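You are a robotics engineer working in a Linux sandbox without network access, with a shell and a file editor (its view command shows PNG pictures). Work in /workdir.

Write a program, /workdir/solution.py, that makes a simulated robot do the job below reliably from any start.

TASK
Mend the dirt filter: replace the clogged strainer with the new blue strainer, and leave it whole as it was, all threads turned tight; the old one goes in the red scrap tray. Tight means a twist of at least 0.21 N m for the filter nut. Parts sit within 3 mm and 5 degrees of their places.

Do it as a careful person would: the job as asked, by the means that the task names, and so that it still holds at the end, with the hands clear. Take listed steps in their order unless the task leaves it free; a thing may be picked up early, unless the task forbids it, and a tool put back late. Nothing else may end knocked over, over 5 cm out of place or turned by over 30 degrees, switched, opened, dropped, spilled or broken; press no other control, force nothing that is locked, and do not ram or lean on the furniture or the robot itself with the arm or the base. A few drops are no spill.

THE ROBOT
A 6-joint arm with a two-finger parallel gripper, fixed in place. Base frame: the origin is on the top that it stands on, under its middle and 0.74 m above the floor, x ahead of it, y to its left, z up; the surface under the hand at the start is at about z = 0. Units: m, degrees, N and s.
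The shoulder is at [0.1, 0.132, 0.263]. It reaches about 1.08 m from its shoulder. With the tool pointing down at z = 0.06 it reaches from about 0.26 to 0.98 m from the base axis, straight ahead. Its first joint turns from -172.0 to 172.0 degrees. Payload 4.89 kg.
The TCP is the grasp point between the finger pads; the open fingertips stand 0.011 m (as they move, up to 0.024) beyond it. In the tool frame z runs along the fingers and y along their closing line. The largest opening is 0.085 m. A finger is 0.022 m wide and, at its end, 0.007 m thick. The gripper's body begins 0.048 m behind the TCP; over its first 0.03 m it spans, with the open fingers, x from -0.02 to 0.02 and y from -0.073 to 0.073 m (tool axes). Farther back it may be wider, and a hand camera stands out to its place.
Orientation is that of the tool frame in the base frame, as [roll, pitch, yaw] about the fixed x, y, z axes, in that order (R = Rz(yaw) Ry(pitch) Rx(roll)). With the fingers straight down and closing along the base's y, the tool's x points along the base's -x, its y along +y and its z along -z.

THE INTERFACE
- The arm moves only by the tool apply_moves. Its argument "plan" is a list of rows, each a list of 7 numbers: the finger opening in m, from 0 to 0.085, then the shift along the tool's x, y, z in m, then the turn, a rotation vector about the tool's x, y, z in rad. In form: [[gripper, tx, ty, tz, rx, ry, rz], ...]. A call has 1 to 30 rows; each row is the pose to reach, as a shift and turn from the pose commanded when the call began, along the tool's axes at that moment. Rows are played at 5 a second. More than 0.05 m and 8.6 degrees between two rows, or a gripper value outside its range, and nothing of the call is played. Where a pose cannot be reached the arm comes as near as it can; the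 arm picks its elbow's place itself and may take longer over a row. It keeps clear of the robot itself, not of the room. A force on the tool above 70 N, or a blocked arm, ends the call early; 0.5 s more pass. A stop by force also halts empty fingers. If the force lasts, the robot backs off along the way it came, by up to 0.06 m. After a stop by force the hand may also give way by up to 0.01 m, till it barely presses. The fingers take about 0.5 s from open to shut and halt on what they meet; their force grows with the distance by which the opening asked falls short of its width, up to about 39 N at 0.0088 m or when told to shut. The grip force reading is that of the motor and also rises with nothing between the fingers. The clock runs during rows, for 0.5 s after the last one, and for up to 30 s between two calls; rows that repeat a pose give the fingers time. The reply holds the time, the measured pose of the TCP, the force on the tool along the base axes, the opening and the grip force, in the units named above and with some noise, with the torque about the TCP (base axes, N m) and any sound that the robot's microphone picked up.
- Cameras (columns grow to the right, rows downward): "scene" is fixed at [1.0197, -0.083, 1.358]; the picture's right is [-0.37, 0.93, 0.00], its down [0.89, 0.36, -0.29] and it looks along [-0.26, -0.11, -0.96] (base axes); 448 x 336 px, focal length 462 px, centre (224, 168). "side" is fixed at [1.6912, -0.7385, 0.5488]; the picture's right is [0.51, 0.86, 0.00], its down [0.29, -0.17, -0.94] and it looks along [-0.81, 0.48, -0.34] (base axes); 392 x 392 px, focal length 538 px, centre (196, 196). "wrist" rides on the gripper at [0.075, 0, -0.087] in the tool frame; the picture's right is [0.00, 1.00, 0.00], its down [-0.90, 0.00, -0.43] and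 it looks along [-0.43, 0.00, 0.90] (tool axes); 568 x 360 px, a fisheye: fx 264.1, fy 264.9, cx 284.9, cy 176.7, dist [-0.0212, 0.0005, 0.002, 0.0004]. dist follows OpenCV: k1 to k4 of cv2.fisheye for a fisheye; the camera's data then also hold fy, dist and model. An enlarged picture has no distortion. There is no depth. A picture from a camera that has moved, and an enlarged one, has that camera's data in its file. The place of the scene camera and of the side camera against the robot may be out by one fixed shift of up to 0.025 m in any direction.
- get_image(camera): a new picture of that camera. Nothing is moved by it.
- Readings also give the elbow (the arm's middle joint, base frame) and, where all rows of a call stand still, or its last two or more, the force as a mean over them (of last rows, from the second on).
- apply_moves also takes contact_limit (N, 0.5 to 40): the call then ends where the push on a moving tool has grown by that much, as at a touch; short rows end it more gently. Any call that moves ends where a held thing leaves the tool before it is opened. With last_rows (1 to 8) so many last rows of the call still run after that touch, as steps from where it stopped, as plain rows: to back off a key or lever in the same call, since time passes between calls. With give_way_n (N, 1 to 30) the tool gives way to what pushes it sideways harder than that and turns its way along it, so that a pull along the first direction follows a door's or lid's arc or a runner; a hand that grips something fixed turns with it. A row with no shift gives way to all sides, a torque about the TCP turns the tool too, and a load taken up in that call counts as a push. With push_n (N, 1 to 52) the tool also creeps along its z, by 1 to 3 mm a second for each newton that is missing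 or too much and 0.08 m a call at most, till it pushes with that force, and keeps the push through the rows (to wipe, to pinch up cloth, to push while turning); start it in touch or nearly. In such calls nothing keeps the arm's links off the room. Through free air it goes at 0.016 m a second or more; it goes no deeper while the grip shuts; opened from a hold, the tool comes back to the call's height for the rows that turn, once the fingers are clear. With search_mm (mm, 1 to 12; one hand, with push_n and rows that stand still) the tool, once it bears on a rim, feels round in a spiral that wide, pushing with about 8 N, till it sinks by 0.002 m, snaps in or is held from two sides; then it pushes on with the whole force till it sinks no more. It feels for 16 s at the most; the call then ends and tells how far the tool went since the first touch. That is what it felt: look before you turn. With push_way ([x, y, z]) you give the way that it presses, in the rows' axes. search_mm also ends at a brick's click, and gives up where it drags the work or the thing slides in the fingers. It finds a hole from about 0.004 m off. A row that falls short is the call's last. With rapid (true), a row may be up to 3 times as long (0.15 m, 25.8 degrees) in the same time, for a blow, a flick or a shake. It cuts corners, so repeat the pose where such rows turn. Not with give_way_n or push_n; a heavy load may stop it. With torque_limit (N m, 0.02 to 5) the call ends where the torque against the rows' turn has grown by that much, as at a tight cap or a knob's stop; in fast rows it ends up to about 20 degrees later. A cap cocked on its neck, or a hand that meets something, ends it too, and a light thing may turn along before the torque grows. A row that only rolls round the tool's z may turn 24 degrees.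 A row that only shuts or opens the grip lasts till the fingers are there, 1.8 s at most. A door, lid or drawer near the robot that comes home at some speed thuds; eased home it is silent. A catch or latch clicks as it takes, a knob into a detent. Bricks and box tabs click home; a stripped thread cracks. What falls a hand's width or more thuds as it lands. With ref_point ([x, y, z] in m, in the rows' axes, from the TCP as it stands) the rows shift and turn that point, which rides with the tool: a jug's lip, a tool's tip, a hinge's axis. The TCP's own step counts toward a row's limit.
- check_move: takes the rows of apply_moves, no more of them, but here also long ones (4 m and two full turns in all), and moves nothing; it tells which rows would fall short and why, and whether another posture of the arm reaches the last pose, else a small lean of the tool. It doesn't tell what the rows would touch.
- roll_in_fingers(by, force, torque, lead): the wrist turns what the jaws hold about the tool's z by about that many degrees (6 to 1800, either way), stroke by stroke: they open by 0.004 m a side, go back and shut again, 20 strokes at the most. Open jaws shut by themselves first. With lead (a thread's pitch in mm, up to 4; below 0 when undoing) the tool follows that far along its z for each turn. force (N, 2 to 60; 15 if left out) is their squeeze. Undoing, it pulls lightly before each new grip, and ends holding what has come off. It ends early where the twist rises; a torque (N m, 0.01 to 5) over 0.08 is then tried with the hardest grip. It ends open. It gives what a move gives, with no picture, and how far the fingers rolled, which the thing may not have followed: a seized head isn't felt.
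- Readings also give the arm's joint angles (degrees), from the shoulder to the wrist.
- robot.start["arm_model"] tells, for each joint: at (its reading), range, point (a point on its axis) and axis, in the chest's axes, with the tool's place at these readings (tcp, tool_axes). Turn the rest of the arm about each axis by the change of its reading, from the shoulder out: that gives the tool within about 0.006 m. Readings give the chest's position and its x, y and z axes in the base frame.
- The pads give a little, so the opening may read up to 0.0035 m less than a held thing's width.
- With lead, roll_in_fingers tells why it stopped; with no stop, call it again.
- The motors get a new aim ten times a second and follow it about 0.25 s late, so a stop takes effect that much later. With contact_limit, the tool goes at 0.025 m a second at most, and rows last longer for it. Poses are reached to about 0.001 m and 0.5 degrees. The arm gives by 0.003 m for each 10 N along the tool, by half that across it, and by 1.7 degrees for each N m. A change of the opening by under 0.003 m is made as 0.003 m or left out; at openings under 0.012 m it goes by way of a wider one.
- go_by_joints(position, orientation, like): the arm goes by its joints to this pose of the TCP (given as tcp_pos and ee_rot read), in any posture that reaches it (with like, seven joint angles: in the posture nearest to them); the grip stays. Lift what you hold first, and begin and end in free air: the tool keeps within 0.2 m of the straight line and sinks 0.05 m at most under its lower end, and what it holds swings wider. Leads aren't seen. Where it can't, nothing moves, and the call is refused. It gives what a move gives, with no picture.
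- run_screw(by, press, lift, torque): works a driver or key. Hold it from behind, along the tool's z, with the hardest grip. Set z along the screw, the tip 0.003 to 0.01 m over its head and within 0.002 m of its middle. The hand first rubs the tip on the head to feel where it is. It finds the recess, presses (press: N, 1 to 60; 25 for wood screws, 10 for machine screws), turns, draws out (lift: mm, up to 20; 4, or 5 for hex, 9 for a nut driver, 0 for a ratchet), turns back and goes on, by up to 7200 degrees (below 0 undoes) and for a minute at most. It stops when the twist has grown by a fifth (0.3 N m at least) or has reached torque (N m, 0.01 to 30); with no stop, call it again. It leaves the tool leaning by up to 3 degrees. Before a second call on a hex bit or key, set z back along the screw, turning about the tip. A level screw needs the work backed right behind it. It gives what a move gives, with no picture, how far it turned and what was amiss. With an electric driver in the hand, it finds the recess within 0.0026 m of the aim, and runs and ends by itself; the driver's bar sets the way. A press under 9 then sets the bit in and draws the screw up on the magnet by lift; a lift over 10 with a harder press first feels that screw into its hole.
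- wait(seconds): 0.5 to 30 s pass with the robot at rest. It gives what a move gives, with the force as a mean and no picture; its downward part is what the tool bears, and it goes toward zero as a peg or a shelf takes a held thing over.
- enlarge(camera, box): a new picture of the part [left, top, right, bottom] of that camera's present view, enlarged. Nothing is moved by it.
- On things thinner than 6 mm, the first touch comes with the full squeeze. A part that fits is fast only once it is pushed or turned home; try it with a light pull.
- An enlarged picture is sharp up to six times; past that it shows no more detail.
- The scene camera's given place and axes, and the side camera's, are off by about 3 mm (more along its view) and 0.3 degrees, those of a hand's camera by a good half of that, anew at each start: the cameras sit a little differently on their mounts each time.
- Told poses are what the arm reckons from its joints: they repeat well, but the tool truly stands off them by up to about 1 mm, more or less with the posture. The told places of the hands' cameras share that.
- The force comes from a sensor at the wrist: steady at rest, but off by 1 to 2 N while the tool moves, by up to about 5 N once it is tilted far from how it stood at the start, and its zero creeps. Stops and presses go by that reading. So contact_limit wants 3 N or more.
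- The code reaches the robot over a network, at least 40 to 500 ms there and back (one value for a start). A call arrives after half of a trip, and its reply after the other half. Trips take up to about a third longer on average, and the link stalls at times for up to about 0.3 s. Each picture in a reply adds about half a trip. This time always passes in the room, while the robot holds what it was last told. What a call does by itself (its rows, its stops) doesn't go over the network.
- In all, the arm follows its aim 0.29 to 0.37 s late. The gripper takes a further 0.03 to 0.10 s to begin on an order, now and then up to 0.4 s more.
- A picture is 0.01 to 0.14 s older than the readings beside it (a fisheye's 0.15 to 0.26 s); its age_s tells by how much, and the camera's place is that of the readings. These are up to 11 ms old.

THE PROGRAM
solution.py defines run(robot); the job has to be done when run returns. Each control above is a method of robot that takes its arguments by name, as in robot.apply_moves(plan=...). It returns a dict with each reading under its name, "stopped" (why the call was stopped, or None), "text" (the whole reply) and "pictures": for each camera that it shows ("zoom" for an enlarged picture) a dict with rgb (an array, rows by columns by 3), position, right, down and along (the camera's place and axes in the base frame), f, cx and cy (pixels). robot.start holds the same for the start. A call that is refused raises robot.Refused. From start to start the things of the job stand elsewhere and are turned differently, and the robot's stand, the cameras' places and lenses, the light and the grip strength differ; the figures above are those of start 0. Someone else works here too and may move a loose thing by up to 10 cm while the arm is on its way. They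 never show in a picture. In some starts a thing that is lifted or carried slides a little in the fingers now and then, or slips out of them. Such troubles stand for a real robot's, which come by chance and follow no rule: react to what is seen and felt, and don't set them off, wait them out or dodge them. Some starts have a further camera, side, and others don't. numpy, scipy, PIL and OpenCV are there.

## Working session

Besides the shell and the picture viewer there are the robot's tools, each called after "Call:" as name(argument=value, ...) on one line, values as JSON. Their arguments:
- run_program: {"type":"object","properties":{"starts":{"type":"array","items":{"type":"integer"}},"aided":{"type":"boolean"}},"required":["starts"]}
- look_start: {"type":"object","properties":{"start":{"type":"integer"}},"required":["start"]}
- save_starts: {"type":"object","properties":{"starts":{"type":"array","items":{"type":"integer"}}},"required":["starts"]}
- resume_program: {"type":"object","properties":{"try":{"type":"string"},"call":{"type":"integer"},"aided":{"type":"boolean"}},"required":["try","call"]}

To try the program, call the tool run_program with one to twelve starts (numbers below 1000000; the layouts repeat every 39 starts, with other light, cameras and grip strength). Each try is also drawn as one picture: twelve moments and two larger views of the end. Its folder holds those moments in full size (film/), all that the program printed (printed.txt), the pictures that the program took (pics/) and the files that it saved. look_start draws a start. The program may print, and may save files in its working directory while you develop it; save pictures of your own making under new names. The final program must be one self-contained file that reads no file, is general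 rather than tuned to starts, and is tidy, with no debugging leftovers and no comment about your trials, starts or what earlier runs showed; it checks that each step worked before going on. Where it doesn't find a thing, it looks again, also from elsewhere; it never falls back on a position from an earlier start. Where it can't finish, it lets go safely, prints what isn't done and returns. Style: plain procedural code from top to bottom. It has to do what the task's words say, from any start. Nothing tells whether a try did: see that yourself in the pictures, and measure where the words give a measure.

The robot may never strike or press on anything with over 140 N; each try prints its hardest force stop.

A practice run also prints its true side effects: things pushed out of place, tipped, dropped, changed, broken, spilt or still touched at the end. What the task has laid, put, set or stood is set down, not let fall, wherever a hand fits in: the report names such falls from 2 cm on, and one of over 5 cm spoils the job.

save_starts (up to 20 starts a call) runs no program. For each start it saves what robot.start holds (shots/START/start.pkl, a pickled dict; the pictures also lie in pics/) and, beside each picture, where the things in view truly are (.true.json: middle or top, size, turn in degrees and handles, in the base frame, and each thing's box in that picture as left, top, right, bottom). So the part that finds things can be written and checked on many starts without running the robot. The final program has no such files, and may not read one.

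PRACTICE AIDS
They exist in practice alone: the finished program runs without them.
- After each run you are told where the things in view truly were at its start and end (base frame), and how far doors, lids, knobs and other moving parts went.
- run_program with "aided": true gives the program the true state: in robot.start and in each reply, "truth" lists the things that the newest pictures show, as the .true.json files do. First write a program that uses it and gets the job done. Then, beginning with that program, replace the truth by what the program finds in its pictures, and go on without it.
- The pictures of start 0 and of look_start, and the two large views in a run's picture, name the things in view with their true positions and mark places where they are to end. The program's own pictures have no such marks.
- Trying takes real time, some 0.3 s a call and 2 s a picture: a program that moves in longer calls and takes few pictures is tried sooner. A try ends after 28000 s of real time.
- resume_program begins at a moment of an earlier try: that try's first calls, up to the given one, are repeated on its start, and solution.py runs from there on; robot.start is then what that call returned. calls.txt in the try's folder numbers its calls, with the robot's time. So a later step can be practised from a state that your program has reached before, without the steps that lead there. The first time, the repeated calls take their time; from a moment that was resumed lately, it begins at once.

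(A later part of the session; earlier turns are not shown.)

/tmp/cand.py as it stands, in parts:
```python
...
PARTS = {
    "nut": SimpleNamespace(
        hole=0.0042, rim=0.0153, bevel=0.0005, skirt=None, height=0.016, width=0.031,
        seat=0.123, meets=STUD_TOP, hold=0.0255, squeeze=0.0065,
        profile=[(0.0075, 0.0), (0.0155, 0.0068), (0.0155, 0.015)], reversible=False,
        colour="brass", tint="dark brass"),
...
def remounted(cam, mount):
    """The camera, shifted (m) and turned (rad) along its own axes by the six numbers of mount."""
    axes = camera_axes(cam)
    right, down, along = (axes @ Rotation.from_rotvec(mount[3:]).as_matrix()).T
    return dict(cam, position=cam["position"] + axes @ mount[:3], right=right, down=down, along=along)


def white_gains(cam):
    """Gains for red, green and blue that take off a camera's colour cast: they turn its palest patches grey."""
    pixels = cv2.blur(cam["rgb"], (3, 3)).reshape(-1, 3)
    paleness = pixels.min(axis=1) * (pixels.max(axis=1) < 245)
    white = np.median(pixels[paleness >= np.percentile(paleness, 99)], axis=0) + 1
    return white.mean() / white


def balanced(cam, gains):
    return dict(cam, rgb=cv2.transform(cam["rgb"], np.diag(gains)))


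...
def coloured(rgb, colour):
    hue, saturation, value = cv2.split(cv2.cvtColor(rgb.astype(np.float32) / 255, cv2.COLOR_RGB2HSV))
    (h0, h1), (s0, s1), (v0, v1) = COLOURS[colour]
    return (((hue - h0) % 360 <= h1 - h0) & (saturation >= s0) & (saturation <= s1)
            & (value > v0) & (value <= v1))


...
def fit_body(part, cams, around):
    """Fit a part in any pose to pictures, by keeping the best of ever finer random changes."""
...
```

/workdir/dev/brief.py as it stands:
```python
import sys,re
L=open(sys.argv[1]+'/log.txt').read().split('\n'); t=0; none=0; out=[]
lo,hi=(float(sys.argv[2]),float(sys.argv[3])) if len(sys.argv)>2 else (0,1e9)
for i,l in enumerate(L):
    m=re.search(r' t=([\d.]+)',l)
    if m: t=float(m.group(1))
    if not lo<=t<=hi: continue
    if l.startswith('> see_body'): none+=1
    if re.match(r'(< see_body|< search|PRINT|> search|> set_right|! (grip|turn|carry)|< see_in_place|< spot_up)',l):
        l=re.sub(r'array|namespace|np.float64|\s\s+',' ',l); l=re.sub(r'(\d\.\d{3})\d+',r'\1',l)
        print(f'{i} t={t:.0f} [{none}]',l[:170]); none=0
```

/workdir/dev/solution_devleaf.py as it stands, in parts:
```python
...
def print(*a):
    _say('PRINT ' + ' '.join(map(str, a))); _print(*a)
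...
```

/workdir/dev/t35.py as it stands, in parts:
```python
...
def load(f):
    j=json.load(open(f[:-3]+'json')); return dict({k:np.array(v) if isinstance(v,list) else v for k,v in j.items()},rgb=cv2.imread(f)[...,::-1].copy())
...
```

```bash
cd /workdir && python dev/brief.py runs/042_start214 | tail -40 | cut -c1-200; echo; python dev/brief.py runs/042_start37 | tail -70 | cut -c1-200
```

```text
8 t=6 [0] < spot_upright [ 0.609 -0.126 0.126] 
90 t=130 [0] < see_in_place [0.646 0.027 0.000] 
103 t=139 [0] < see_in_place [ 0.611 -0.127 0.113] 
117 t=158 [0] PRINT test: seal collar toppled near the leaflet; trying again
128 t=167 [0] > search ['seal collar']
135 t=172 [0] < spot_upright [ 0.629 -0.302 -0.000] 
136 t=172 [0] < search  (middle= ([ 0.629 , -0.302, 0.004]), axis= ([0., 0., 1.])) 
143 t=179 [0] < see_in_place [ 0.629 -0.302 -0.000] 
158 t=188 [0] < see_in_place [ 0.611 -0.127 0.046] 
184 t=205 [0] < see_in_place [ 0.761 -0.068 -0.000] 
197 t=214 [0] < see_in_place [ 0.611 -0.127 0.091] 
211 t=234 [0] PRINT test: ring magnet toppled near the leaflet; trying again
222 t=243 [0] > search ['ring magnet']
229 t=248 [0] < spot_upright [ 0.630 -0.297 0.000] 
230 t=248 [0] < search  (middle= ([ 0.630, -0.297, 0.006]), axis= ([0., 0., 1.])) 
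238 t=253 [0] > set_right ['ring magnet',  ([0.719 , 0.004, 0. ])]
270 t=289 [0] < see_in_place [ 0.719 0.004 -0.000] 
296 t=307 [0] < see_in_place [ 0.767 -0.169 -0.000] 
311 t=318 [0] < see_in_place [ 0.610 -0.128 0.046] 
324 t=340 [0] PRINT test: clogged strainer toppled near the leaflet; trying again
335 t=349 [0] > search ['clogged strainer']
501 t=560 [19] PRINT Not done: scrapping the clogged strainer, and all that comes after it (the clogged strainer was not found).

6 t=2 [0] < spot_upright [ 0.436 -0.027 0.121] 
76 t=124 [0] PRINT test: nut toppled near the leaflet; trying again
87 t=133 [0] > search ['nut']
155 t=211 [4] < spot_upright [ 0.564 -0.297 -0.004] 
156 t=211 [0] < search  (middle= ([ 0.564, -0.297, 0.003]), axis= ([0., 0., 1.])) 
164 t=217 [0] > set_right ['nut',  ([0.505 , 0.118, 0. ])]
200 t=256 [0] < see_in_place [0.505 0.119 0.000] 
215 t=264 [0] < see_in_place [ 0.435 -0.028 0.114] 
241 t=279 [0] < see_in_place [0.574 0.052 0.000] 
254 t=288 [0] < see_in_place [ 0.435 -0.028 0.046] 
269 t=309 [0] PRINT test: bowl toppled near the leaflet; trying again
280 t=318 [0] > search ['bowl']
345 t=423 [10] < see_body  (middle= ([ 0.593, -0.216, 0.026]), axis= ([-0.499, -0.849, 0.170]), quality=0.582) 
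346 t=423 [0] < search  (middle= ([ 0.593, -0.216, 0.026]), axis= ([-0.499, -0.849, 0.170]), quality=0.582) 
349 t=423 [0] > set_right ['bowl',  ([ 0.593, -0.216, 0. ])]
379 t=454 [0] > search ['bowl']
408 t=498 [2] < see_body  (middle= ([ 0.597, -0.212, 0.027]), axis= ([ 0.940, -0.339, -0.001]), quality=0.619) 
409 t=498 [0] < search  (middle= ([ 0.597, -0.212, 0.027]), axis= ([ 0.940, -0.339, -0.001]), quality=0.619) 
412 t=498 [0] > set_right ['bowl',  ([ 0.597, -0.212, 0. ])]
445 t=535 [0] > search ['bowl']
618 t=768 [20] PRINT Not done: taking off the bowl, and all that comes after it (the bowl was not found).
```

```bash
cd /workdir && cat dev/wrap.py dev/offline.py
```

```text
# ================= development logging (not part of the final program)
import functools as _ft, pickle as _pk, traceback as _tb
np.set_printoptions(precision=4, suppress=True, linewidth=220)
_LOG = []; _REC = []; _REPLAY = None; _HOOKS = {}
def _say(s):
    _LOG.append(s)
def _pack(r):
    if isinstance(r, Exception): return ('refused', str(r))
    return dict(r, pictures={k: dict(c, rgb=cv2.imencode('.png', c['rgb'])[1]) for k, c in r.get('pictures', {}).items()})
def _unpack(r):
    return dict(r, pictures={k: dict(c, rgb=cv2.imdecode(c['rgb'], 1)) for k, c in r['pictures'].items()})
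class _Proxy:
    def __init__(self, robot):
        self._r = robot; self.start = robot.start; self.Refused = robot.Refused; self.n = 0; self.truth = {}; self.old = []
        if _REPLAY:
            self.old = _pk.load(open(_REPLAY[0], 'rb'))[:_REPLAY[1] + 1]
            self.start = _unpack(self.old[0][1])
        _REC.append(('start', _pack(self.start)))
    def __getattr__(self, k):
        f = getattr(self._r, k)
        def call(**kw):
            if self.n + 1 < len(self.old):
                name, r = self.old[self.n + 1]
                assert name == k, (self.n + 1, name, k)
                r = _unpack(r)
            else:
                try:
                    r = f(**kw)
                except self._r.Refused as e:
                    _say(f'REFUSED {k} {e}'); raise
            self.n += 1
            _REC.append((k, _pack(r)))
            if k == 'check_move':
                _say(f"  #{self.n} check {r['text']}")
            elif k in ('enlarge', 'get_image'):
                tr = [(t['name'], t.get('centre', t.get('top')), t.get('tilt')) for t in r.get('truth', [])]
                ch = [t for t in tr if self.truth.get(t[0]) != t]; self.truth.update({t[0]: t for t in tr})
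                _say(f"  #{self.n} {k} {kw} {ch or ''}")
            else:
                ex = [l for l in r['text'].split('\n') if l.split(':')[0] not in ('time','tcp_pos','ee_rot','contact_force','torque','finger_gap','finger_force','joint angles','elbow','chest position','chest axes','mean force') and not l.startswith('joints allow')]
                if k != 'wait': _say(f"  #{self.n} t={r['time']} n={len(kw.get('plan', []))} p={r['tcp_pos']} r={r['ee_rot']} j7={r['joint angles'][-1]} F={r.get('mean force', r['contact_force'])} Tz={r['torque'][2]} g={r['finger_gap']} ff={r['finger_force']} {ex or ''}")
            return r
        return call
def _trace(name):
    f = globals()[name]
    @_ft.wraps(f)
    def g(bot, *a, **k):
        args = [x.__name__ if callable(x) else x for x in a if isinstance(x, (str, np.ndarray, float)) or callable(x)]
        _say(f'> {name} {args}')
        try:
            r = f(bot, *a, **k)
        except Exception as e:
            _say(f'! {name}: {type(e).__name__} {e}'); raise
        extra = {'check_grasp': lambda: vars(bot.grasp), 'calibrate': lambda: (bot.mount*1000, bot.places['nut'])}.get(name, str)()
        if r is not None or extra: _say(f'< {name} {r} {extra}')
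        return r
    globals()[name] = g
for _n in _TRACED:
    if _n in globals(): _trace(_n)
_mr = measure_ring
def measure_ring(*a, **k):
    r = _mr(*a, **k); _say(f'    ring {None if r is None else (r.top, np.round(np.degrees(r.axis[:2]),1), round(r.quality,2))}'); return r
_print = print
def print(*a):
    _say('PRINT ' + ' '.join(map(str, a))); _print(*a)
_run = run
def run(robot):
    try:
        _run(_Proxy(robot))
    except Exception:
        _say(_tb.format_exc()); raise
    finally:
        open('log.txt', 'w').write('\n'.join(_LOG) + '\n')
        _pk.dump(_REC, open('replies.pkl', 'wb'))
"""python3 offline.py RUN : replays a try's own solution.py against its recorded replies; gives calls = [(name, kw, reply)]"""
import sys, os, pickle
class Done(BaseException): pass
def replay(run, src=None, upto=None):
    run=os.path.abspath(run); g={}; exec(open(src or run+'/solution.py').read(), g)
    rec=pickle.load(open(run+'/replies.pkl','rb')); calls=[]
    class Fake:
        Refused=type('Refused',(Exception,),{}); start=g['_unpack'](rec[0][1])
        def __getattr__(self,k):
            def call(**kw):
                n=len(calls)+1
                if n>=len(rec) or (upto and n>upto): raise Done
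                assert rec[n][0]==k,(n,k,rec[n][0]); r=g['_unpack'](rec[n][1]); calls.append((k,kw,r)); return r
            return call
    g['_REPLAY']=None; cwd=os.getcwd(); os.makedirs('/tmp/off',exist_ok=True); os.chdir('/tmp/off')
    try: g['run'](Fake())
    except Done: pass
    finally: os.chdir(cwd)
    return g, Fake.start, calls
```

```bash
cd /workdir && awk '/#335 /{f=1} f' runs/042_start214/log.txt | grep -E "see_body|enlarge|get_image" | cut -c1-170 | head -40; echo; awk '/#412 /{f=1} f' runs/042_start37/log.txt | grep -E "see_body|enlarge|get_image|cheapest" | cut -c1-190 | head -40
```

```text
  #412 get_image {'camera': 'wrist'} 
> see_body ['bowl', array([1.0485, 0.4627, 0.0272]), 0.6]
  #415 enlarge {'camera': 'wrist', 'box': [256, 206, 316, 266]} 
> see_body ['bowl', array([ 0.5635, -0.2448,  0.0272]), 0.6]
  #418 enlarge {'camera': 'wrist', 'box': [247, 67, 322, 142]} 
> see_body ['bowl', array([ 0.436 , -0.0281,  0.08  ]), 0.6]
  #421 enlarge {'camera': 'wrist', 'box': [238, 63, 331, 156]} 
> see_body ['bowl', array([0.5081, 0.1127, 0.0272]), 0.6]
  #424 enlarge {'camera': 'wrist', 'box': [243, 64, 323, 144]} 
> see_body ['bowl', array([ 0.4769, -0.0239,  0.0272]), 0.6]
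  #427 enlarge {'camera': 'wrist', 'box': [243, 63, 325, 145]} 
  #430 get_image {'camera': 'wrist'} 
> see_body ['bowl', array([ 0.5953, -0.2082,  0.0272]), 0.48]
  #433 enlarge {'camera': 'wrist', 'box': [246, 65, 323, 142]} 
  #436 enlarge {'camera': 'wrist', 'box': [338, 52, 407, 121]} 
  #439 enlarge {'camera': 'wrist', 'box': [158, 49, 235, 126]} 
> see_body ['bowl', array([ 0.5978, -0.2582,  0.0272]), 0.48]
  #442 enlarge {'camera': 'wrist', 'box': [246, 67, 321, 142]} 
  #445 enlarge {'camera': 'wrist', 'box': [340, 55, 406, 121]} 
  #448 enlarge {'camera': 'wrist', 'box': [159, 50, 234, 125]} 
> see_body ['bowl', array([ 1.2403, -0.4182,  0.0272]), 0.48]
  #451 enlarge {'camera': 'wrist', 'box': [251, 257, 311, 317]} 
  #454 enlarge {'camera': 'wrist', 'box': [312, 254, 372, 314]} 
> see_body ['bowl', array([ 0.6403, -0.2307,  0.0272]), 0.48]
  #457 enlarge {'camera': 'wrist', 'box': [246, 66, 323, 143]} 
  #460 enlarge {'camera': 'wrist', 'box': [338, 54, 407, 123]} 
  #463 enlarge {'camera': 'wrist', 'box': [158, 50, 234, 126]} 
  #466 get_image {'camera': 'wrist'} 
> see_body ['bowl', array([ 0.5468, -0.2206,  0.0272]), 0.48]
  #469 enlarge {'camera': 'wrist', 'box': [246, 66, 322, 142]} 
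  #472 get_image {'camera': 'wrist'} 
> see_body ['bowl', array([1.0496, 0.4596, 0.0272]), 0.48]
  #475 enlarge {'camera': 'wrist', 'box': [257, 205, 317, 265]} 
> see_body ['bowl', array([ 0.6396, -0.2054,  0.0272]), 0.48]
  #478 enlarge {'camera': 'wrist', 'box': [245, 65, 323, 143]} 
  #481 enlarge {'camera': 'wrist', 'box': [338, 53, 408, 123]} 
  #484 enlarge {'camera': 'wrist', 'box': [158, 50, 235, 127]} 
> see_body ['bowl', array([ 0.436 , -0.0281,  0.08  ]), 0.48]
  #487 enlarge {'camera': 'wrist', 'box': [238, 64, 331, 157]} 
> see_body ['bowl', array([0.5078, 0.1118, 0.0272]), 0.48]
```

```bash
cd /workdir && awk '/clogged strainer toppled/{f=1} f' runs/042_start214/log.txt | grep -E "see_body|enlarge|get_image" | cut -c1-190 | head -34; echo; grep -n "set_right" runs/042_start37/log.txt; grep -E "filter bowl" runs/042_start37/log.txt | tail -4 | cut -c1-250
```

```text
  #225 enlarge {'camera': 'wrist', 'box': [240, 120, 330, 210]} [('clogged strainer', [0.631, -0.288, 0.018], 90)]
  #229 get_image {'camera': 'wrist'} 
  #231 enlarge {'camera': 'wrist', 'box': [162, 105, 222, 165]} 
  #233 enlarge {'camera': 'wrist', 'box': [172, 108, 232, 168]} 
  #235 enlarge {'camera': 'wrist', 'box': [301, 144, 361, 204]} 
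  #237 enlarge {'camera': 'wrist', 'box': [130, 0, 190, 60]} 
  #240 get_image {'camera': 'wrist'} 
> see_body ['clogged strainer', array([ 0.6461, -0.1378,  0.0175]), 0.6]
  #243 enlarge {'camera': 'wrist', 'box': [245, 65, 323, 143]} 
  #246 get_image {'camera': 'wrist'} 
  #249 get_image {'camera': 'wrist'} 
> see_body ['clogged strainer', array([ 0.611 , -0.1277,  0.069 ]), 0.6]
  #252 enlarge {'camera': 'wrist', 'box': [240, 65, 328, 153]} 
> see_body ['clogged strainer', array([ 0.6236, -0.2828,  0.0175]), 0.6]
  #255 enlarge {'camera': 'wrist', 'box': [247, 66, 320, 139]} 
  #258 enlarge {'camera': 'wrist', 'box': [339, 55, 403, 119]} 
  #261 enlarge {'camera': 'wrist', 'box': [163, 51, 236, 124]} 
> see_body ['clogged strainer', array([ 0.7411, -0.0578,  0.0175]), 0.6]
  #264 enlarge {'camera': 'wrist', 'box': [244, 63, 324, 143]} 
> see_body ['clogged strainer', array([0.6386, 0.0222, 0.0175]), 0.6]
  #267 enlarge {'camera': 'wrist', 'box': [245, 64, 325, 144]} 
> see_body ['clogged strainer', array([ 0.7536, -0.1703,  0.0175]), 0.6]
  #270 enlarge {'camera': 'wrist', 'box': [244, 64, 322, 142]} 
> see_body ['clogged strainer', array([ 0.751 , -0.0877,  0.0175]), 0.6]
  #273 enlarge {'camera': 'wrist', 'box': [244, 64, 323, 143]} 
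> see_body ['clogged strainer', array([0.6635, 0.0223, 0.0175]), 0.6]
  #276 enlarge {'camera': 'wrist', 'box': [244, 63, 324, 143]} 
  #279 get_image {'camera': 'wrist'} 
> see_body ['clogged strainer', array([ 0.6512, -0.1386,  0.0175]), 0.48]
  #282 enlarge {'camera': 'wrist', 'box': [246, 64, 324, 142]} 
  #285 get_image {'camera': 'wrist'} 
> see_body ['clogged strainer', array([ 0.6184, -0.1523,  0.0175]), 0.48]
  #288 enlarge {'camera': 'wrist', 'box': [245, 65, 323, 143]} 
  #291 enlarge {'camera': 'wrist', 'box': [336, 52, 406, 122]} 

165:> set_right ['nut', array([0.505 , 0.1189, 0.    ])]
350:> set_right ['bowl', array([ 0.5932, -0.2164,  0.    ])]
413:> set_right ['bowl', array([ 0.5979, -0.2126,  0.    ])]
  #3 get_image {'camera': 'wrist'} [('filter head', [0.437, -0.028, 0.066], 0), ('blue strainer', [0.283, 0.088, 0.027], 0), ('filter bowl', [0.437, -0.028, 0.08], 0), ('seal collar', [0.437, -0.028, 0.118], 0), ('filter nut', [0.437, -0.028, 0.131],
  #77 enlarge {'camera': 'wrist', 'box': [230, 143, 338, 251]} [('filter head', [0.436, -0.028, 0.066], 0), ('filter bowl', [0.436, -0.028, 0.08], 0), ('seal collar', [0.436, -0.028, 0.119], 0), ('filter nut', [0.565, -0.297, 0.008], 0)]
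  #226 enlarge {'camera': 'wrist', 'box': [219, 111, 350, 242]} [('filter bowl', [0.596, -0.213, 0.028], 90), ('clogged strainer', [0.436, -0.028, 0.069], 0)]
  #319 enlarge {'camera': 'wrist', 'box': [207, 105, 360, 258]} [('filter bowl', [0.596, -0.212, 0.028], 90)]
```

```bash
cd /workdir && sed -n 346,470p runs/042_start37/log.txt | cut -c1-210 | grep -vE "^  #[0-9]+ t=.*F=.* g=0.08" | head -110
```

```text
< see_body namespace(middle=array([ 0.5932, -0.2164,  0.0263]), axis=array([-0.4993, -0.8495,  0.1707]), quality=0.5821494460105896) 
< search namespace(middle=array([ 0.5932, -0.2164,  0.0263]), axis=array([-0.4993, -0.8495,  0.1707]), quality=0.5821494460105896) 
> has_room ['bowl', array([ 0.5932, -0.2164,  0.0263])]
< has_room True 
> set_right ['bowl', array([ 0.5932, -0.2164,  0.    ])]
> grip_body ['bowl']
> cheapest []
  #303 check every row is in reach
< cheapest namespace(cost=np.float64(1.0016615802822908), target=array([ 0.5932, -0.2164,  0.0459]), axes=array([[-0.8621,  0.5067,  0.    ],
       [ 0.5067,  0.8621,  0.    ],
       [-0.    ,  0.    , -1.    ]]), width=0.068, gap=0.085) 
  #307 t=440.1 n=1 p=[0.5934, -0.2169, 0.0464] r=[-179.8, -0.1, 149.3] j7=-4.8 F=[0.4, 0.54, 2.25] Tz=0.01 g=0.068 ff=25.6 
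> turn_over_spot ['bowl', array([ 0.5932, -0.2164,  0.    ])]
  #308 t=442.4 n=8 p=[0.593, -0.2165, 0.0859] r=[-179.9, -0.2, 149.3] j7=-4.8 F=[0.0, 0.4, -0.5] Tz=-0.03 g=0.068 ff=25.5 
> cheapest []
  #309 check every row is in reach
< cheapest namespace(cost=np.float64(1.2225336417806376), target=array([ 0.5936, -0.2162,  0.0463]), axes=array([[-0.3428, -0.9394, -0.    ],
       [-0.9394,  0.3428,  0.    ],
       [ 0.    ,  0.    , -1.    ]])) 
  #310 t=444.3 n=5 p=[0.5929, -0.2165, 0.0857] r=[180.0, -0.2, -110.2] j7=-105.3 F=[-0.1, -0.1, -0.3] Tz=-0.02 g=0.068 ff=25.5 
  #311 t=445.3 n=1 p=[0.5941, -0.2164, 0.0763] r=[180.0, -0.2, -109.8] j7=-105.6 F=[-0.3, 0.5, -0.2] Tz=0.01 g=0.068 ff=25.2 
  #312 t=447.9 n=20 p=[0.5942, -0.2168, 0.0463] r=[180.0, -0.2, -109.8] j7=-105.6 F=[-0.2, -0.3, 0.2] Tz=-0.01 g=0.068 ff=24.8 ["stopped in row 10: the force on the tool changed by as much as was asked; the com
> see_in_place ['bowl']
  #315 check every row is in reach
  #317 t=453.5 n=2 p=[0.5933, -0.2168, 0.1182] r=[179.9, 0.1, 176.3] j7=-31.9 F=[-0.3, 1.1, 0.6] Tz=-0.01 g=0.0784 ff=0.1 
  #319 enlarge {'camera': 'wrist', 'box': [207, 105, 360, 258]} [('filter bowl', [0.596, -0.212, 0.028], 90)]
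    ring None
> search ['bowl']
  #320 t=457.0 n=7 p=[0.5925, -0.2175, 0.3601] r=[179.9, 0.2, 176.3] j7=-32.1 F=[0.4, 0.2, -0.2] Tz=-0.02 g=0.0784 ff=0.1 
  #323 get_image {'camera': 'wrist'} 
> spot_upright ['bowl', array([ 0.5937, -0.2171,  0.    ])]
  #325 enlarge {'camera': 'wrist', 'box': [321, 0, 381, 60]} 
    ring None
  #327 enlarge {'camera': 'wrist', 'box': [255, 81, 315, 141]} 
    ring None
  #329 enlarge {'camera': 'wrist', 'box': [170, 27, 230, 87]} 
    ring None
  #331 enlarge {'camera': 'wrist', 'box': [256, 64, 316, 124]} 
    ring None
  #334 get_image {'camera': 'wrist'} 
> see_body ['bowl', array([ 0.5927, -0.2057,  0.0272]), 0.6]
  #337 enlarge {'camera': 'wrist', 'box': [246, 66, 323, 143]} 
  #340 enlarge {'camera': 'wrist', 'box': [338, 52, 407, 121]} 
  #343 enlarge {'camera': 'wrist', 'box': [158, 48, 234, 124]} 
> see_body ['bowl', array([ 0.6227, -0.2457,  0.0272]), 0.6]
  #346 enlarge {'camera': 'wrist', 'box': [246, 66, 322, 142]} 
  #349 enlarge {'camera': 'wrist', 'box': [339, 53, 406, 120]} 
  #352 enlarge {'camera': 'wrist', 'box': [158, 50, 234, 126]} 
< see_body namespace(middle=array([ 0.5979, -0.2126,  0.0279]), axis=array([ 0.9405, -0.3397, -0.0011]), quality=0.6194987297058105) 
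< search namespace(middle=array([ 0.5979, -0.2126,  0.0279]), axis=array([ 0.9405, -0.3397, -0.0011]), quality=0.6194987297058105) 
> has_room ['bowl', array([ 0.5979, -0.2126,  0.0279])]
< has_room True 
> set_right ['bowl', array([ 0.5979, -0.2126,  0.    ])]
> grip_body ['bowl']
> cheapest []
  #354 check every row is in reach
< cheapest namespace(cost=np.float64(0.15682191976927046), target=array([ 0.608 , -0.2162,  0.0354]), axes=array([[-0.5395,  0.3397, -0.7704],
       [ 0.1948,  0.9405,  0.2782],
       [ 0.8192,  0.    , -0.5736]]), width=0.0545, gap=0.08385) 
  #359 t=517.7 n=1 p=[0.6078, -0.2161, 0.0357] r=[-179.9, -55.0, 160.1] j7=-6.3 F=[-1.89, -0.78, 1.99] Tz=-0.2 g=0.0547 ff=25.5 
> turn_over_spot ['bowl', array([ 0.5979, -0.2126,  0.    ])]
  #360 t=520.0 n=8 p=[0.6076, -0.2159, 0.0756] r=[-179.9, -54.9, 160.1] j7=-6.4 F=[-1.6, -0.5, 0.5] Tz=-0.2 g=0.0547 ff=25.5 
> cheapest []
  #361 check every row is in reach
< cheapest namespace(cost=np.float64(0.19386229579490416), target=array([ 0.5968, -0.2059,  0.0474]), axes=array([[-0.1567,  0.9835,  0.0905],
       [ 0.8517,  0.1809, -0.4917],
       [-0.5   ,  0.    , -0.866 ]])) 
  #362 t=522.3 n=7 p=[0.6076, -0.2158, 0.0758] r=[179.7, 0.0, 160.1] j7=-14.9 F=[0.2, -0.5, -0.3] Tz=-0.01 g=0.0547 ff=25.7 
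  #363 t=523.6 n=3 p=[0.6078, -0.2157, 0.075] r=[179.9, 0.0, 92.2] j7=53.1 F=[0.1, 0.5, -0.9] Tz=0.0 g=0.0547 ff=25.5 
  #364 t=525.2 n=4 p=[0.5972, -0.2062, 0.0772] r=[180.0, 29.9, 100.5] j7=51.0 F=[0.7, -0.9, 1.2] Tz=-0.04 g=0.0547 ff=25.4 
  #365 t=527.7 n=20 p=[0.5974, -0.2069, 0.0489] r=[180.0, 29.8, 100.5] j7=51.0 F=[0.3, 0.0, 1.4] Tz=-0.03 g=0.0547 ff=25.5 ["stopped in row 10: the force on the tool changed by as much as was asked; the command
  #366 t=528.9 n=1 p=[0.5965, -0.206, 0.049] r=[180.0, 29.8, 100.5] j7=51.0 F=[0.31, -0.2, 1.62] Tz=-0.03 g=0.0701 ff=0.1 
  #367 t=530.6 n=5 p=[0.5968, -0.2059, 0.1907] r=[-180.0, 29.7, 100.5] j7=51.0 F=[0.3, 0.2, 2.4] Tz=-0.01 g=0.0701 ff=0.0 
> see_in_place ['bowl']
  #368 check every row is in reach
  #369 t=532.2 n=4 p=[0.5967, -0.2055, 0.1904] r=[-179.8, 0.1, 100.1] j7=45.5 F=[-0.3, 0.9, 0.1] Tz=-0.02 g=0.0701 ff=0.1 
  #370 t=533.7 n=4 p=[0.5969, -0.2052, 0.1904] r=[180.0, 0.0, 171.3] j7=-25.7 F=[0.2, 0.1, 0.1] Tz=-0.01 g=0.0701 ff=0.0 
  #371 t=534.9 n=2 p=[0.5974, -0.2127, 0.1182] r=[-180.0, -0.1, 176.5] j7=-31.5 F=[0.8, 0.6, 0.3] Tz=-0.02 g=0.0792 ff=0.0 
  #373 enlarge {'camera': 'wrist', 'box': [208, 105, 361, 258]} 
    ring None
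> search ['bowl']
  #374 t=538.4 n=7 p=[0.5974, -0.2115, 0.3599] r=[-179.9, 0.0, 176.5] j7=-31.4 F=[0.8, 0.0, -0.2] Tz=-0.03 g=0.0792 ff=0.0 
  #377 get_image {'camera': 'wrist'} 
> spot_upright ['bowl', array([ 0.5977, -0.2127,  0.    ])]
  #379 enlarge {'camera': 'wrist', 'box': [253, 72, 313, 132]} 
    ring None
  #381 enlarge {'camera': 'wrist', 'box': [318, 0, 378, 60]} 
    ring None
  #383 enlarge {'camera': 'wrist', 'box': [167, 26, 227, 86]} 
    ring None
  #385 enlarge {'camera': 'wrist', 'box': [85, 25, 145, 85]} 
    ring None
  #388 get_image {'camera': 'wrist'} 
> see_body ['bowl', array([ 0.5956, -0.2073,  0.0272]), 0.6]
  #391 enlarge {'camera': 'wrist', 'box': [246, 65, 323, 142]} 
> see_body ['bowl', array([ 0.5981, -0.2573,  0.0272]), 0.6]
  #394 enlarge {'camera': 'wrist', 'box': [247, 66, 322, 141]} 
  #397 enlarge {'camera': 'wrist', 'box': [340, 54, 406, 120]} 
> see_body ['bowl', array([ 0.6406, -0.2298,  0.0272]), 0.6]
```

```bash
cd /workdir/dev && cat > t42.py <<'E'
import sys,pickle,numpy as np,cv2
G={}; exec(open('/tmp/cand.py').read(),G); globals().update(G)
rec=pickle.load(open(sys.argv[1]+'/replies.pkl','rb')); un=lambda c:dict(c,rgb=cv2.imdecode(c['rgb'],1))
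g=white_gains(un(rec[0][1]['pictures']['wrist'])); print(g)
rows=[[],[]]
for n in map(int,sys.argv[3:]):
    c=balanced(un(list(rec[n][1]['pictures'].values())[0]),g); rgb=c['rgb']
    print(n,[(t['name'],t.get('centre'),t.get('tilt')) for t in rec[n][1].get('truth',[])])
    rows[0].append(cv2.resize(rgb,(300,300))); rows[1].append(cv2.resize(np.dstack([coloured(rgb,sys.argv[2]).astype(np.uint8)*255]*3),(300,300)))
cv2.imwrite('/tmp/v.png',np.vstack([np.hstack(r) for r in rows])[...,::-1])
E
python t42.py ../runs/042_start37 black 319 346 373 391 436
```

```text
[1.11394558 0.96182085 0.94109195]
319 [('filter head', [0.436, -0.028, 0.066], 0), ('blue strainer', [0.283, 0.088, 0.027], 0), ('ring magnet', [0.436, -0.028, 0.098], 0), ('filter bowl', [0.596, -0.212, 0.028], 90), ('seal collar', [0.575, 0.053, 0.005], 0), ('filter nut', [0.506, 0.12, 0.008], 0), ('clogged strainer', [0.436, -0.028, 0.069], 0), ('scrap', None, None), ('red scrap tray', [0.775, -0.27, 0.015], 0), ('dirt filter leaflet', [0.314, -0.252, 0.133], 0)]
346 [('filter head', [0.436, -0.028, 0.066], 0), ('blue strainer', [0.283, 0.088, 0.027], 0), ('ring magnet', [0.436, -0.028, 0.098], 0), ('filter bowl', [0.596, -0.212, 0.028], 90), ('seal collar', [0.575, 0.053, 0.005], 0), ('filter nut', [0.506, 0.12, 0.008], 0), ('clogged strainer', [0.436, -0.028, 0.069], 0), ('scrap', None, None), ('red scrap tray', [0.775, -0.27, 0.015], 0), ('dirt filter leaflet', [0.314, -0.252, 0.133], 0)]
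373 []
391 []
436 []
```

View /tmp/v.png

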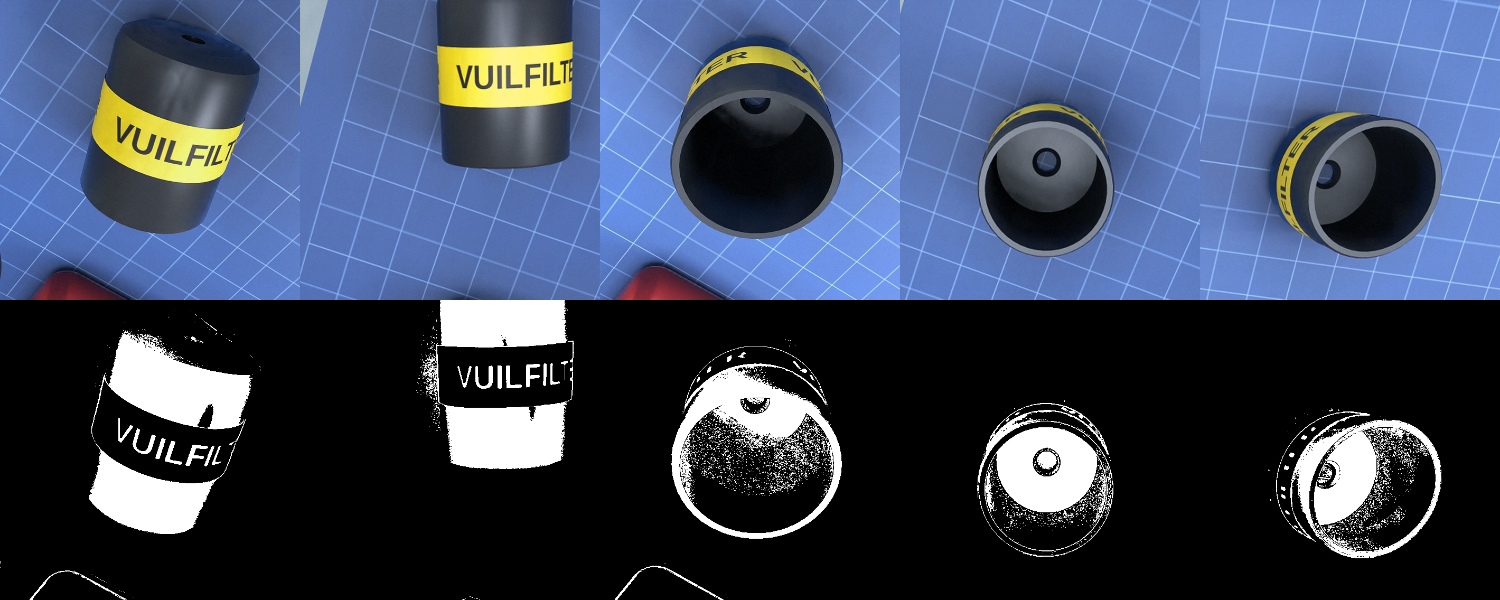

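```bash
cd /workdir/dev; cat mkbodies.py; ls -la /tmp/*.pkl *.pkl; nproc; grep -c "> see_body" ../runs/*/log.txt | awk -F: '$2>0' | wc -l; grep -h "> see_body" ../runs/0[234]*/log.txt | cut -d"'" -f2 | sort | uniq -c; ls ../runs/014*/drops.pkl; cat t25.py
```

```text
import pickle,glob,re,os,sys,numpy as np,cv2
sys.path.insert(0,'/workdir/dev')
from drops import load
out=[]
for e in load():
    if e['truth'] and e['truth']['centre'][2]>-0.01:
        z=[c for k,c in e['views'] if k=='zoom']
        out.append(dict(run='014_'+e['run'],name=e['name'],around=np.array([*e['truth']['centre'][:2],0.0175])+[0.006,-0.005,0],cams=z,truth=e['truth'],stud=e['stud']))
print(len(out), out[0]['truth'])
for d in sorted(glob.glob('/workdir/runs/01[5-9]_*')+glob.glob('/workdir/runs/02*')):
    if not os.path.exists(d+'/replies.pkl'): continue
    L=open(d+'/log.txt').read().split('\n')
    if not any(l.startswith('> see_body') for l in L): continue
    rec=pickle.load(open(d+'/replies.pkl','rb'))
    for i,l in enumerate(L):
        if l.startswith('> see_body'):
            name,around=eval(l[11:],{'array':np.array}); ns=[]
            for m in L[i+1:]:
                if not m.startswith('  '): break
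                if 'get_image' in m: break
                k=re.match(r'\s+#(\d+) enlarge',m)
                if k: ns.append(int(k.group(1)))
            ns=ns[:3]
            if not ns: continue
            cams=[dict(rec[n][1]['pictures']['zoom']) for n in ns]
            for c in cams: c['rgb']=cv2.imdecode(c['rgb'],1)
            tr={}
            for n in range(max(1,ns[0]-12),ns[-1]+1):
                for t in rec[n][1].get('truth',[]): tr[t['name']]=t
            out.append(dict(run=d.split('/')[-1],name=name,around=around,cams=cams,alltruth=tr,n=ns[0]))
print(len(out)); print({k for e in out for k in e.get('alltruth',{})})
pickle.dump(out,open('/tmp/bodies.pkl','wb'))
-rw-r--r-- 1 agent agent 269268931 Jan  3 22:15 /tmp/bodies.pkl
-rw-r--r-- 1 agent agent   8190658 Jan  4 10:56 /tmp/faces.pkl
-rw-r--r-- 1 agent agent  78657702 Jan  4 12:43 /tmp/layouts.pkl
-rw-r--r-- 1 agent agent     25432 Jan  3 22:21 /tmp/res_base.pkl
-rw-r--r-- 1 agent agent     25432 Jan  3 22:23 /tmp/res_v2.pkl
-rw-r--r-- 1 agent agent     25432 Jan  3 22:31 /tmp/res_v3.pkl
-rw-r--r-- 1 agent agent     25432 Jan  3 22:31 /tmp/res_v4.pkl
-rw-r--r-- 1 agent agent  21540909 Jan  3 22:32 /tmp/spots.pkl
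-rw-r--r-- 1 agent agent 152704976 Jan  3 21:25 /tmp/zooms.pkl
-rw-r--r-- 1 agent agent  20268168 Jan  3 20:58 wides.pkl
2
72
     29 blue strainer
     98 bowl
     78 clogged strainer
     58 nut
     15 ring magnet
      5 seal collar
../runs/014_start40/drops.pkl
../runs/014_start42/drops.pkl
../runs/014_start43/drops.pkl
../runs/014_start44/drops.pkl
../runs/014_start46/drops.pkl
../runs/014_start49/drops.pkl
../runs/014_start51/drops.pkl
../runs/014_start53/drops.pkl
../runs/014_start54/drops.pkl
../runs/014_start55/drops.pkl
../runs/014_start56/drops.pkl
../runs/014_start57/drops.pkl
import sys,time,pickle; sys.path.insert(0,'/workdir/dev')
exec(''.join(open('/workdir/dev/'+f).read() for f in 'p1_model.py p2_vision.py'.split()))
cv2.setNumThreads(1)
if len(sys.argv)>2: exec(open(sys.argv[2]).read())
np.set_printoptions(precision=3,suppress=True)
NM={'nut':'filter nut','bowl':'filter bowl'}
res=[]
for i,e in enumerate(pickle.load(open('/tmp/bodies.pkl','rb'))):
    part=PARTS[e['name']]
    t=e.get('truth') or e['alltruth'].get(NM.get(e['name'],e['name']))
    pos=t is not None and distance(t['centre'],e['around'])<0.025
    around=e['around'].copy()
    if 'truth' in e: around[2]=part.width/2 if t['centre'][2]<0.04 else t['centre'][2]
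    t0=time.time()
    b1=fit_body(part,e['cams'][:1],around); b=fit_body(part,e['cams'],around) if len(e['cams'])>1 else b1
    err=np.linalg.norm(b.middle-t['centre'])*1000 if t else -1
    res.append(dict(i=i,run=e['run'],name=e['name'],pos=pos,n=len(e['cams']),q1=b1.quality,q=b.quality,err=err,tilt=np.degrees(np.arccos(b.axis[2])),ttilt=t and t.get('tilt'),low=b.middle[2]+farthest(part,b.axis,-UP)[2],middle=b.middle,axis=b.axis,dt=time.time()-t0))
pickle.dump(res,open(f'/tmp/res_{sys.argv[1]}.pkl','wb'))
```

```bash
cd /workdir/dev && cat > mkbowls.py <<'E'
import pickle,glob,re,os,sys,numpy as np,cv2
G={}; exec(open('/tmp/cand.py').read(),G); globals().update(G)
un=lambda c:dict(c,rgb=cv2.imdecode(c['rgb'],1))
out=[]
for e in pickle.load(open('/tmp/bodies.pkl','rb')):
    if e['name']=='bowl' and 'truth' in e:
        e['around'][2]=0.027; out.append(dict(e,t=e['truth'],n=0))
for d in sorted(glob.glob('/workdir/runs/01[5-9]_*')+glob.glob('/workdir/runs/0[234]*')):
    if not os.path.exists(d+'/replies.pkl') or not os.path.exists(d+'/log.txt'): continue
    L=open(d+'/log.txt').read().split('\n')
    if not any(l.startswith("> see_body ['bowl") for l in L): continue
    rec=pickle.load(open(d+'/replies.pkl','rb')); g=white_gains(un(rec[0][1]['pictures']['wrist']))
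    num=np.array(re.findall(r'-?\d+\.\d*',[l for l in L if l.startswith('< calibrate')][0]),float)
    for i,l in enumerate(L):
        if l.startswith("> see_body ['bowl"):
            name,around=eval(l[11:],{'array':np.array})[:2]; ns=[]
            for m in L[i+1:]:
                if not m.startswith('  ') or 'get_image' in m: break
                k=re.match(r'\s+#(\d+) enlarge',m)
                if k: ns.append(int(k.group(1)))
            ns=ns[:3]
            if not ns: continue
            cams=[balanced(remounted(un(rec[n][1]['pictures']['zoom']),num[:6]/1000),g) for n in ns]
            t=None
            for n in range(max(1,ns[0]-12),ns[-1]+1):
                for x in rec[n][1].get('truth',[]):
                    if x['name']=='filter bowl': t=x
            if d.endswith('042_start37') and ns[0]>373: t=dict(centre=[0.598,-0.2125,0.034],tilt=180)
            out.append(dict(run=d.split('/')[-1],name=name,around=around,cams=cams,t=t,n=ns[0],stud=num[6:8]))
print(len(out)); pickle.dump(out,open('/tmp/bowls.pkl','wb'))
E
python mkbowls.py
cat > t43.py <<'E'
import sys,time,pickle,numpy as np,cv2
src=open('/tmp/cand.py').read()
G={}; exec(src,G); globals().update(G)
cv2.setNumThreads(1)
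_c=coloured
def variant(k):
    def c(rgb,col):
        m=_c(rgb,col)
        if col!='black' or k==0: return m
        mx=rgb.max(axis=2).astype(int); mn=rgb.min(axis=2)
        if k==1: return m|(mx<50)|_c(rgb,'yellow')
        if k==2: return m|((mx-mn<40)&(mx<175))|_c(rgb,'yellow')
        if k==3: return m|((mx-mn<40)&(mx<175))
        if k==4: return m|((mx-mn<50)&(mx<175))
    return c
res={}
for k in map(int,sys.argv[1:]):
    G['coloured']=variant(k); r=[]
    for e in pickle.load(open('/tmp/bowls.pkl','rb')):
        part=PARTS['bowl']; bs=[fit_body(part,e['cams'][:n],e['around']) for n in sorted({1,len(e['cams'])})]
        r.append((bs[0].quality,bs[-1]))
    pickle.dump(r,open(f'/tmp/bw{k}.pkl','wb'))
E
time (python t43.py 0 1 4 & python t43.py 2 3; wait)
```

```text
107
Still running in the background as job /tmp/bash_jobs.1000/6e2527e1b783 (pid 11923).
```

```bash
ls -la /tmp/bw*; ps aux | grep t43 | head; cat /tmp/bash_jobs.1000/6e2527e1b783/stderr; env | grep -i thread
```

```text
-rw-r--r-- 1 agent agent 15644 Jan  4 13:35 /tmp/bw0.pkl
-rw-r--r-- 1 agent agent 15644 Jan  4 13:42 /tmp/bw1.pkl
-rw-r--r-- 1 agent agent 15644 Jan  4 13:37 /tmp/bw2.pkl
-rw-r--r-- 1 agent agent 15644 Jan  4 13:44 /tmp/bw3.pkl
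agent    12156  0.0  0.0   4320  2648 ?        S    13:48   0:00 grep t43
```

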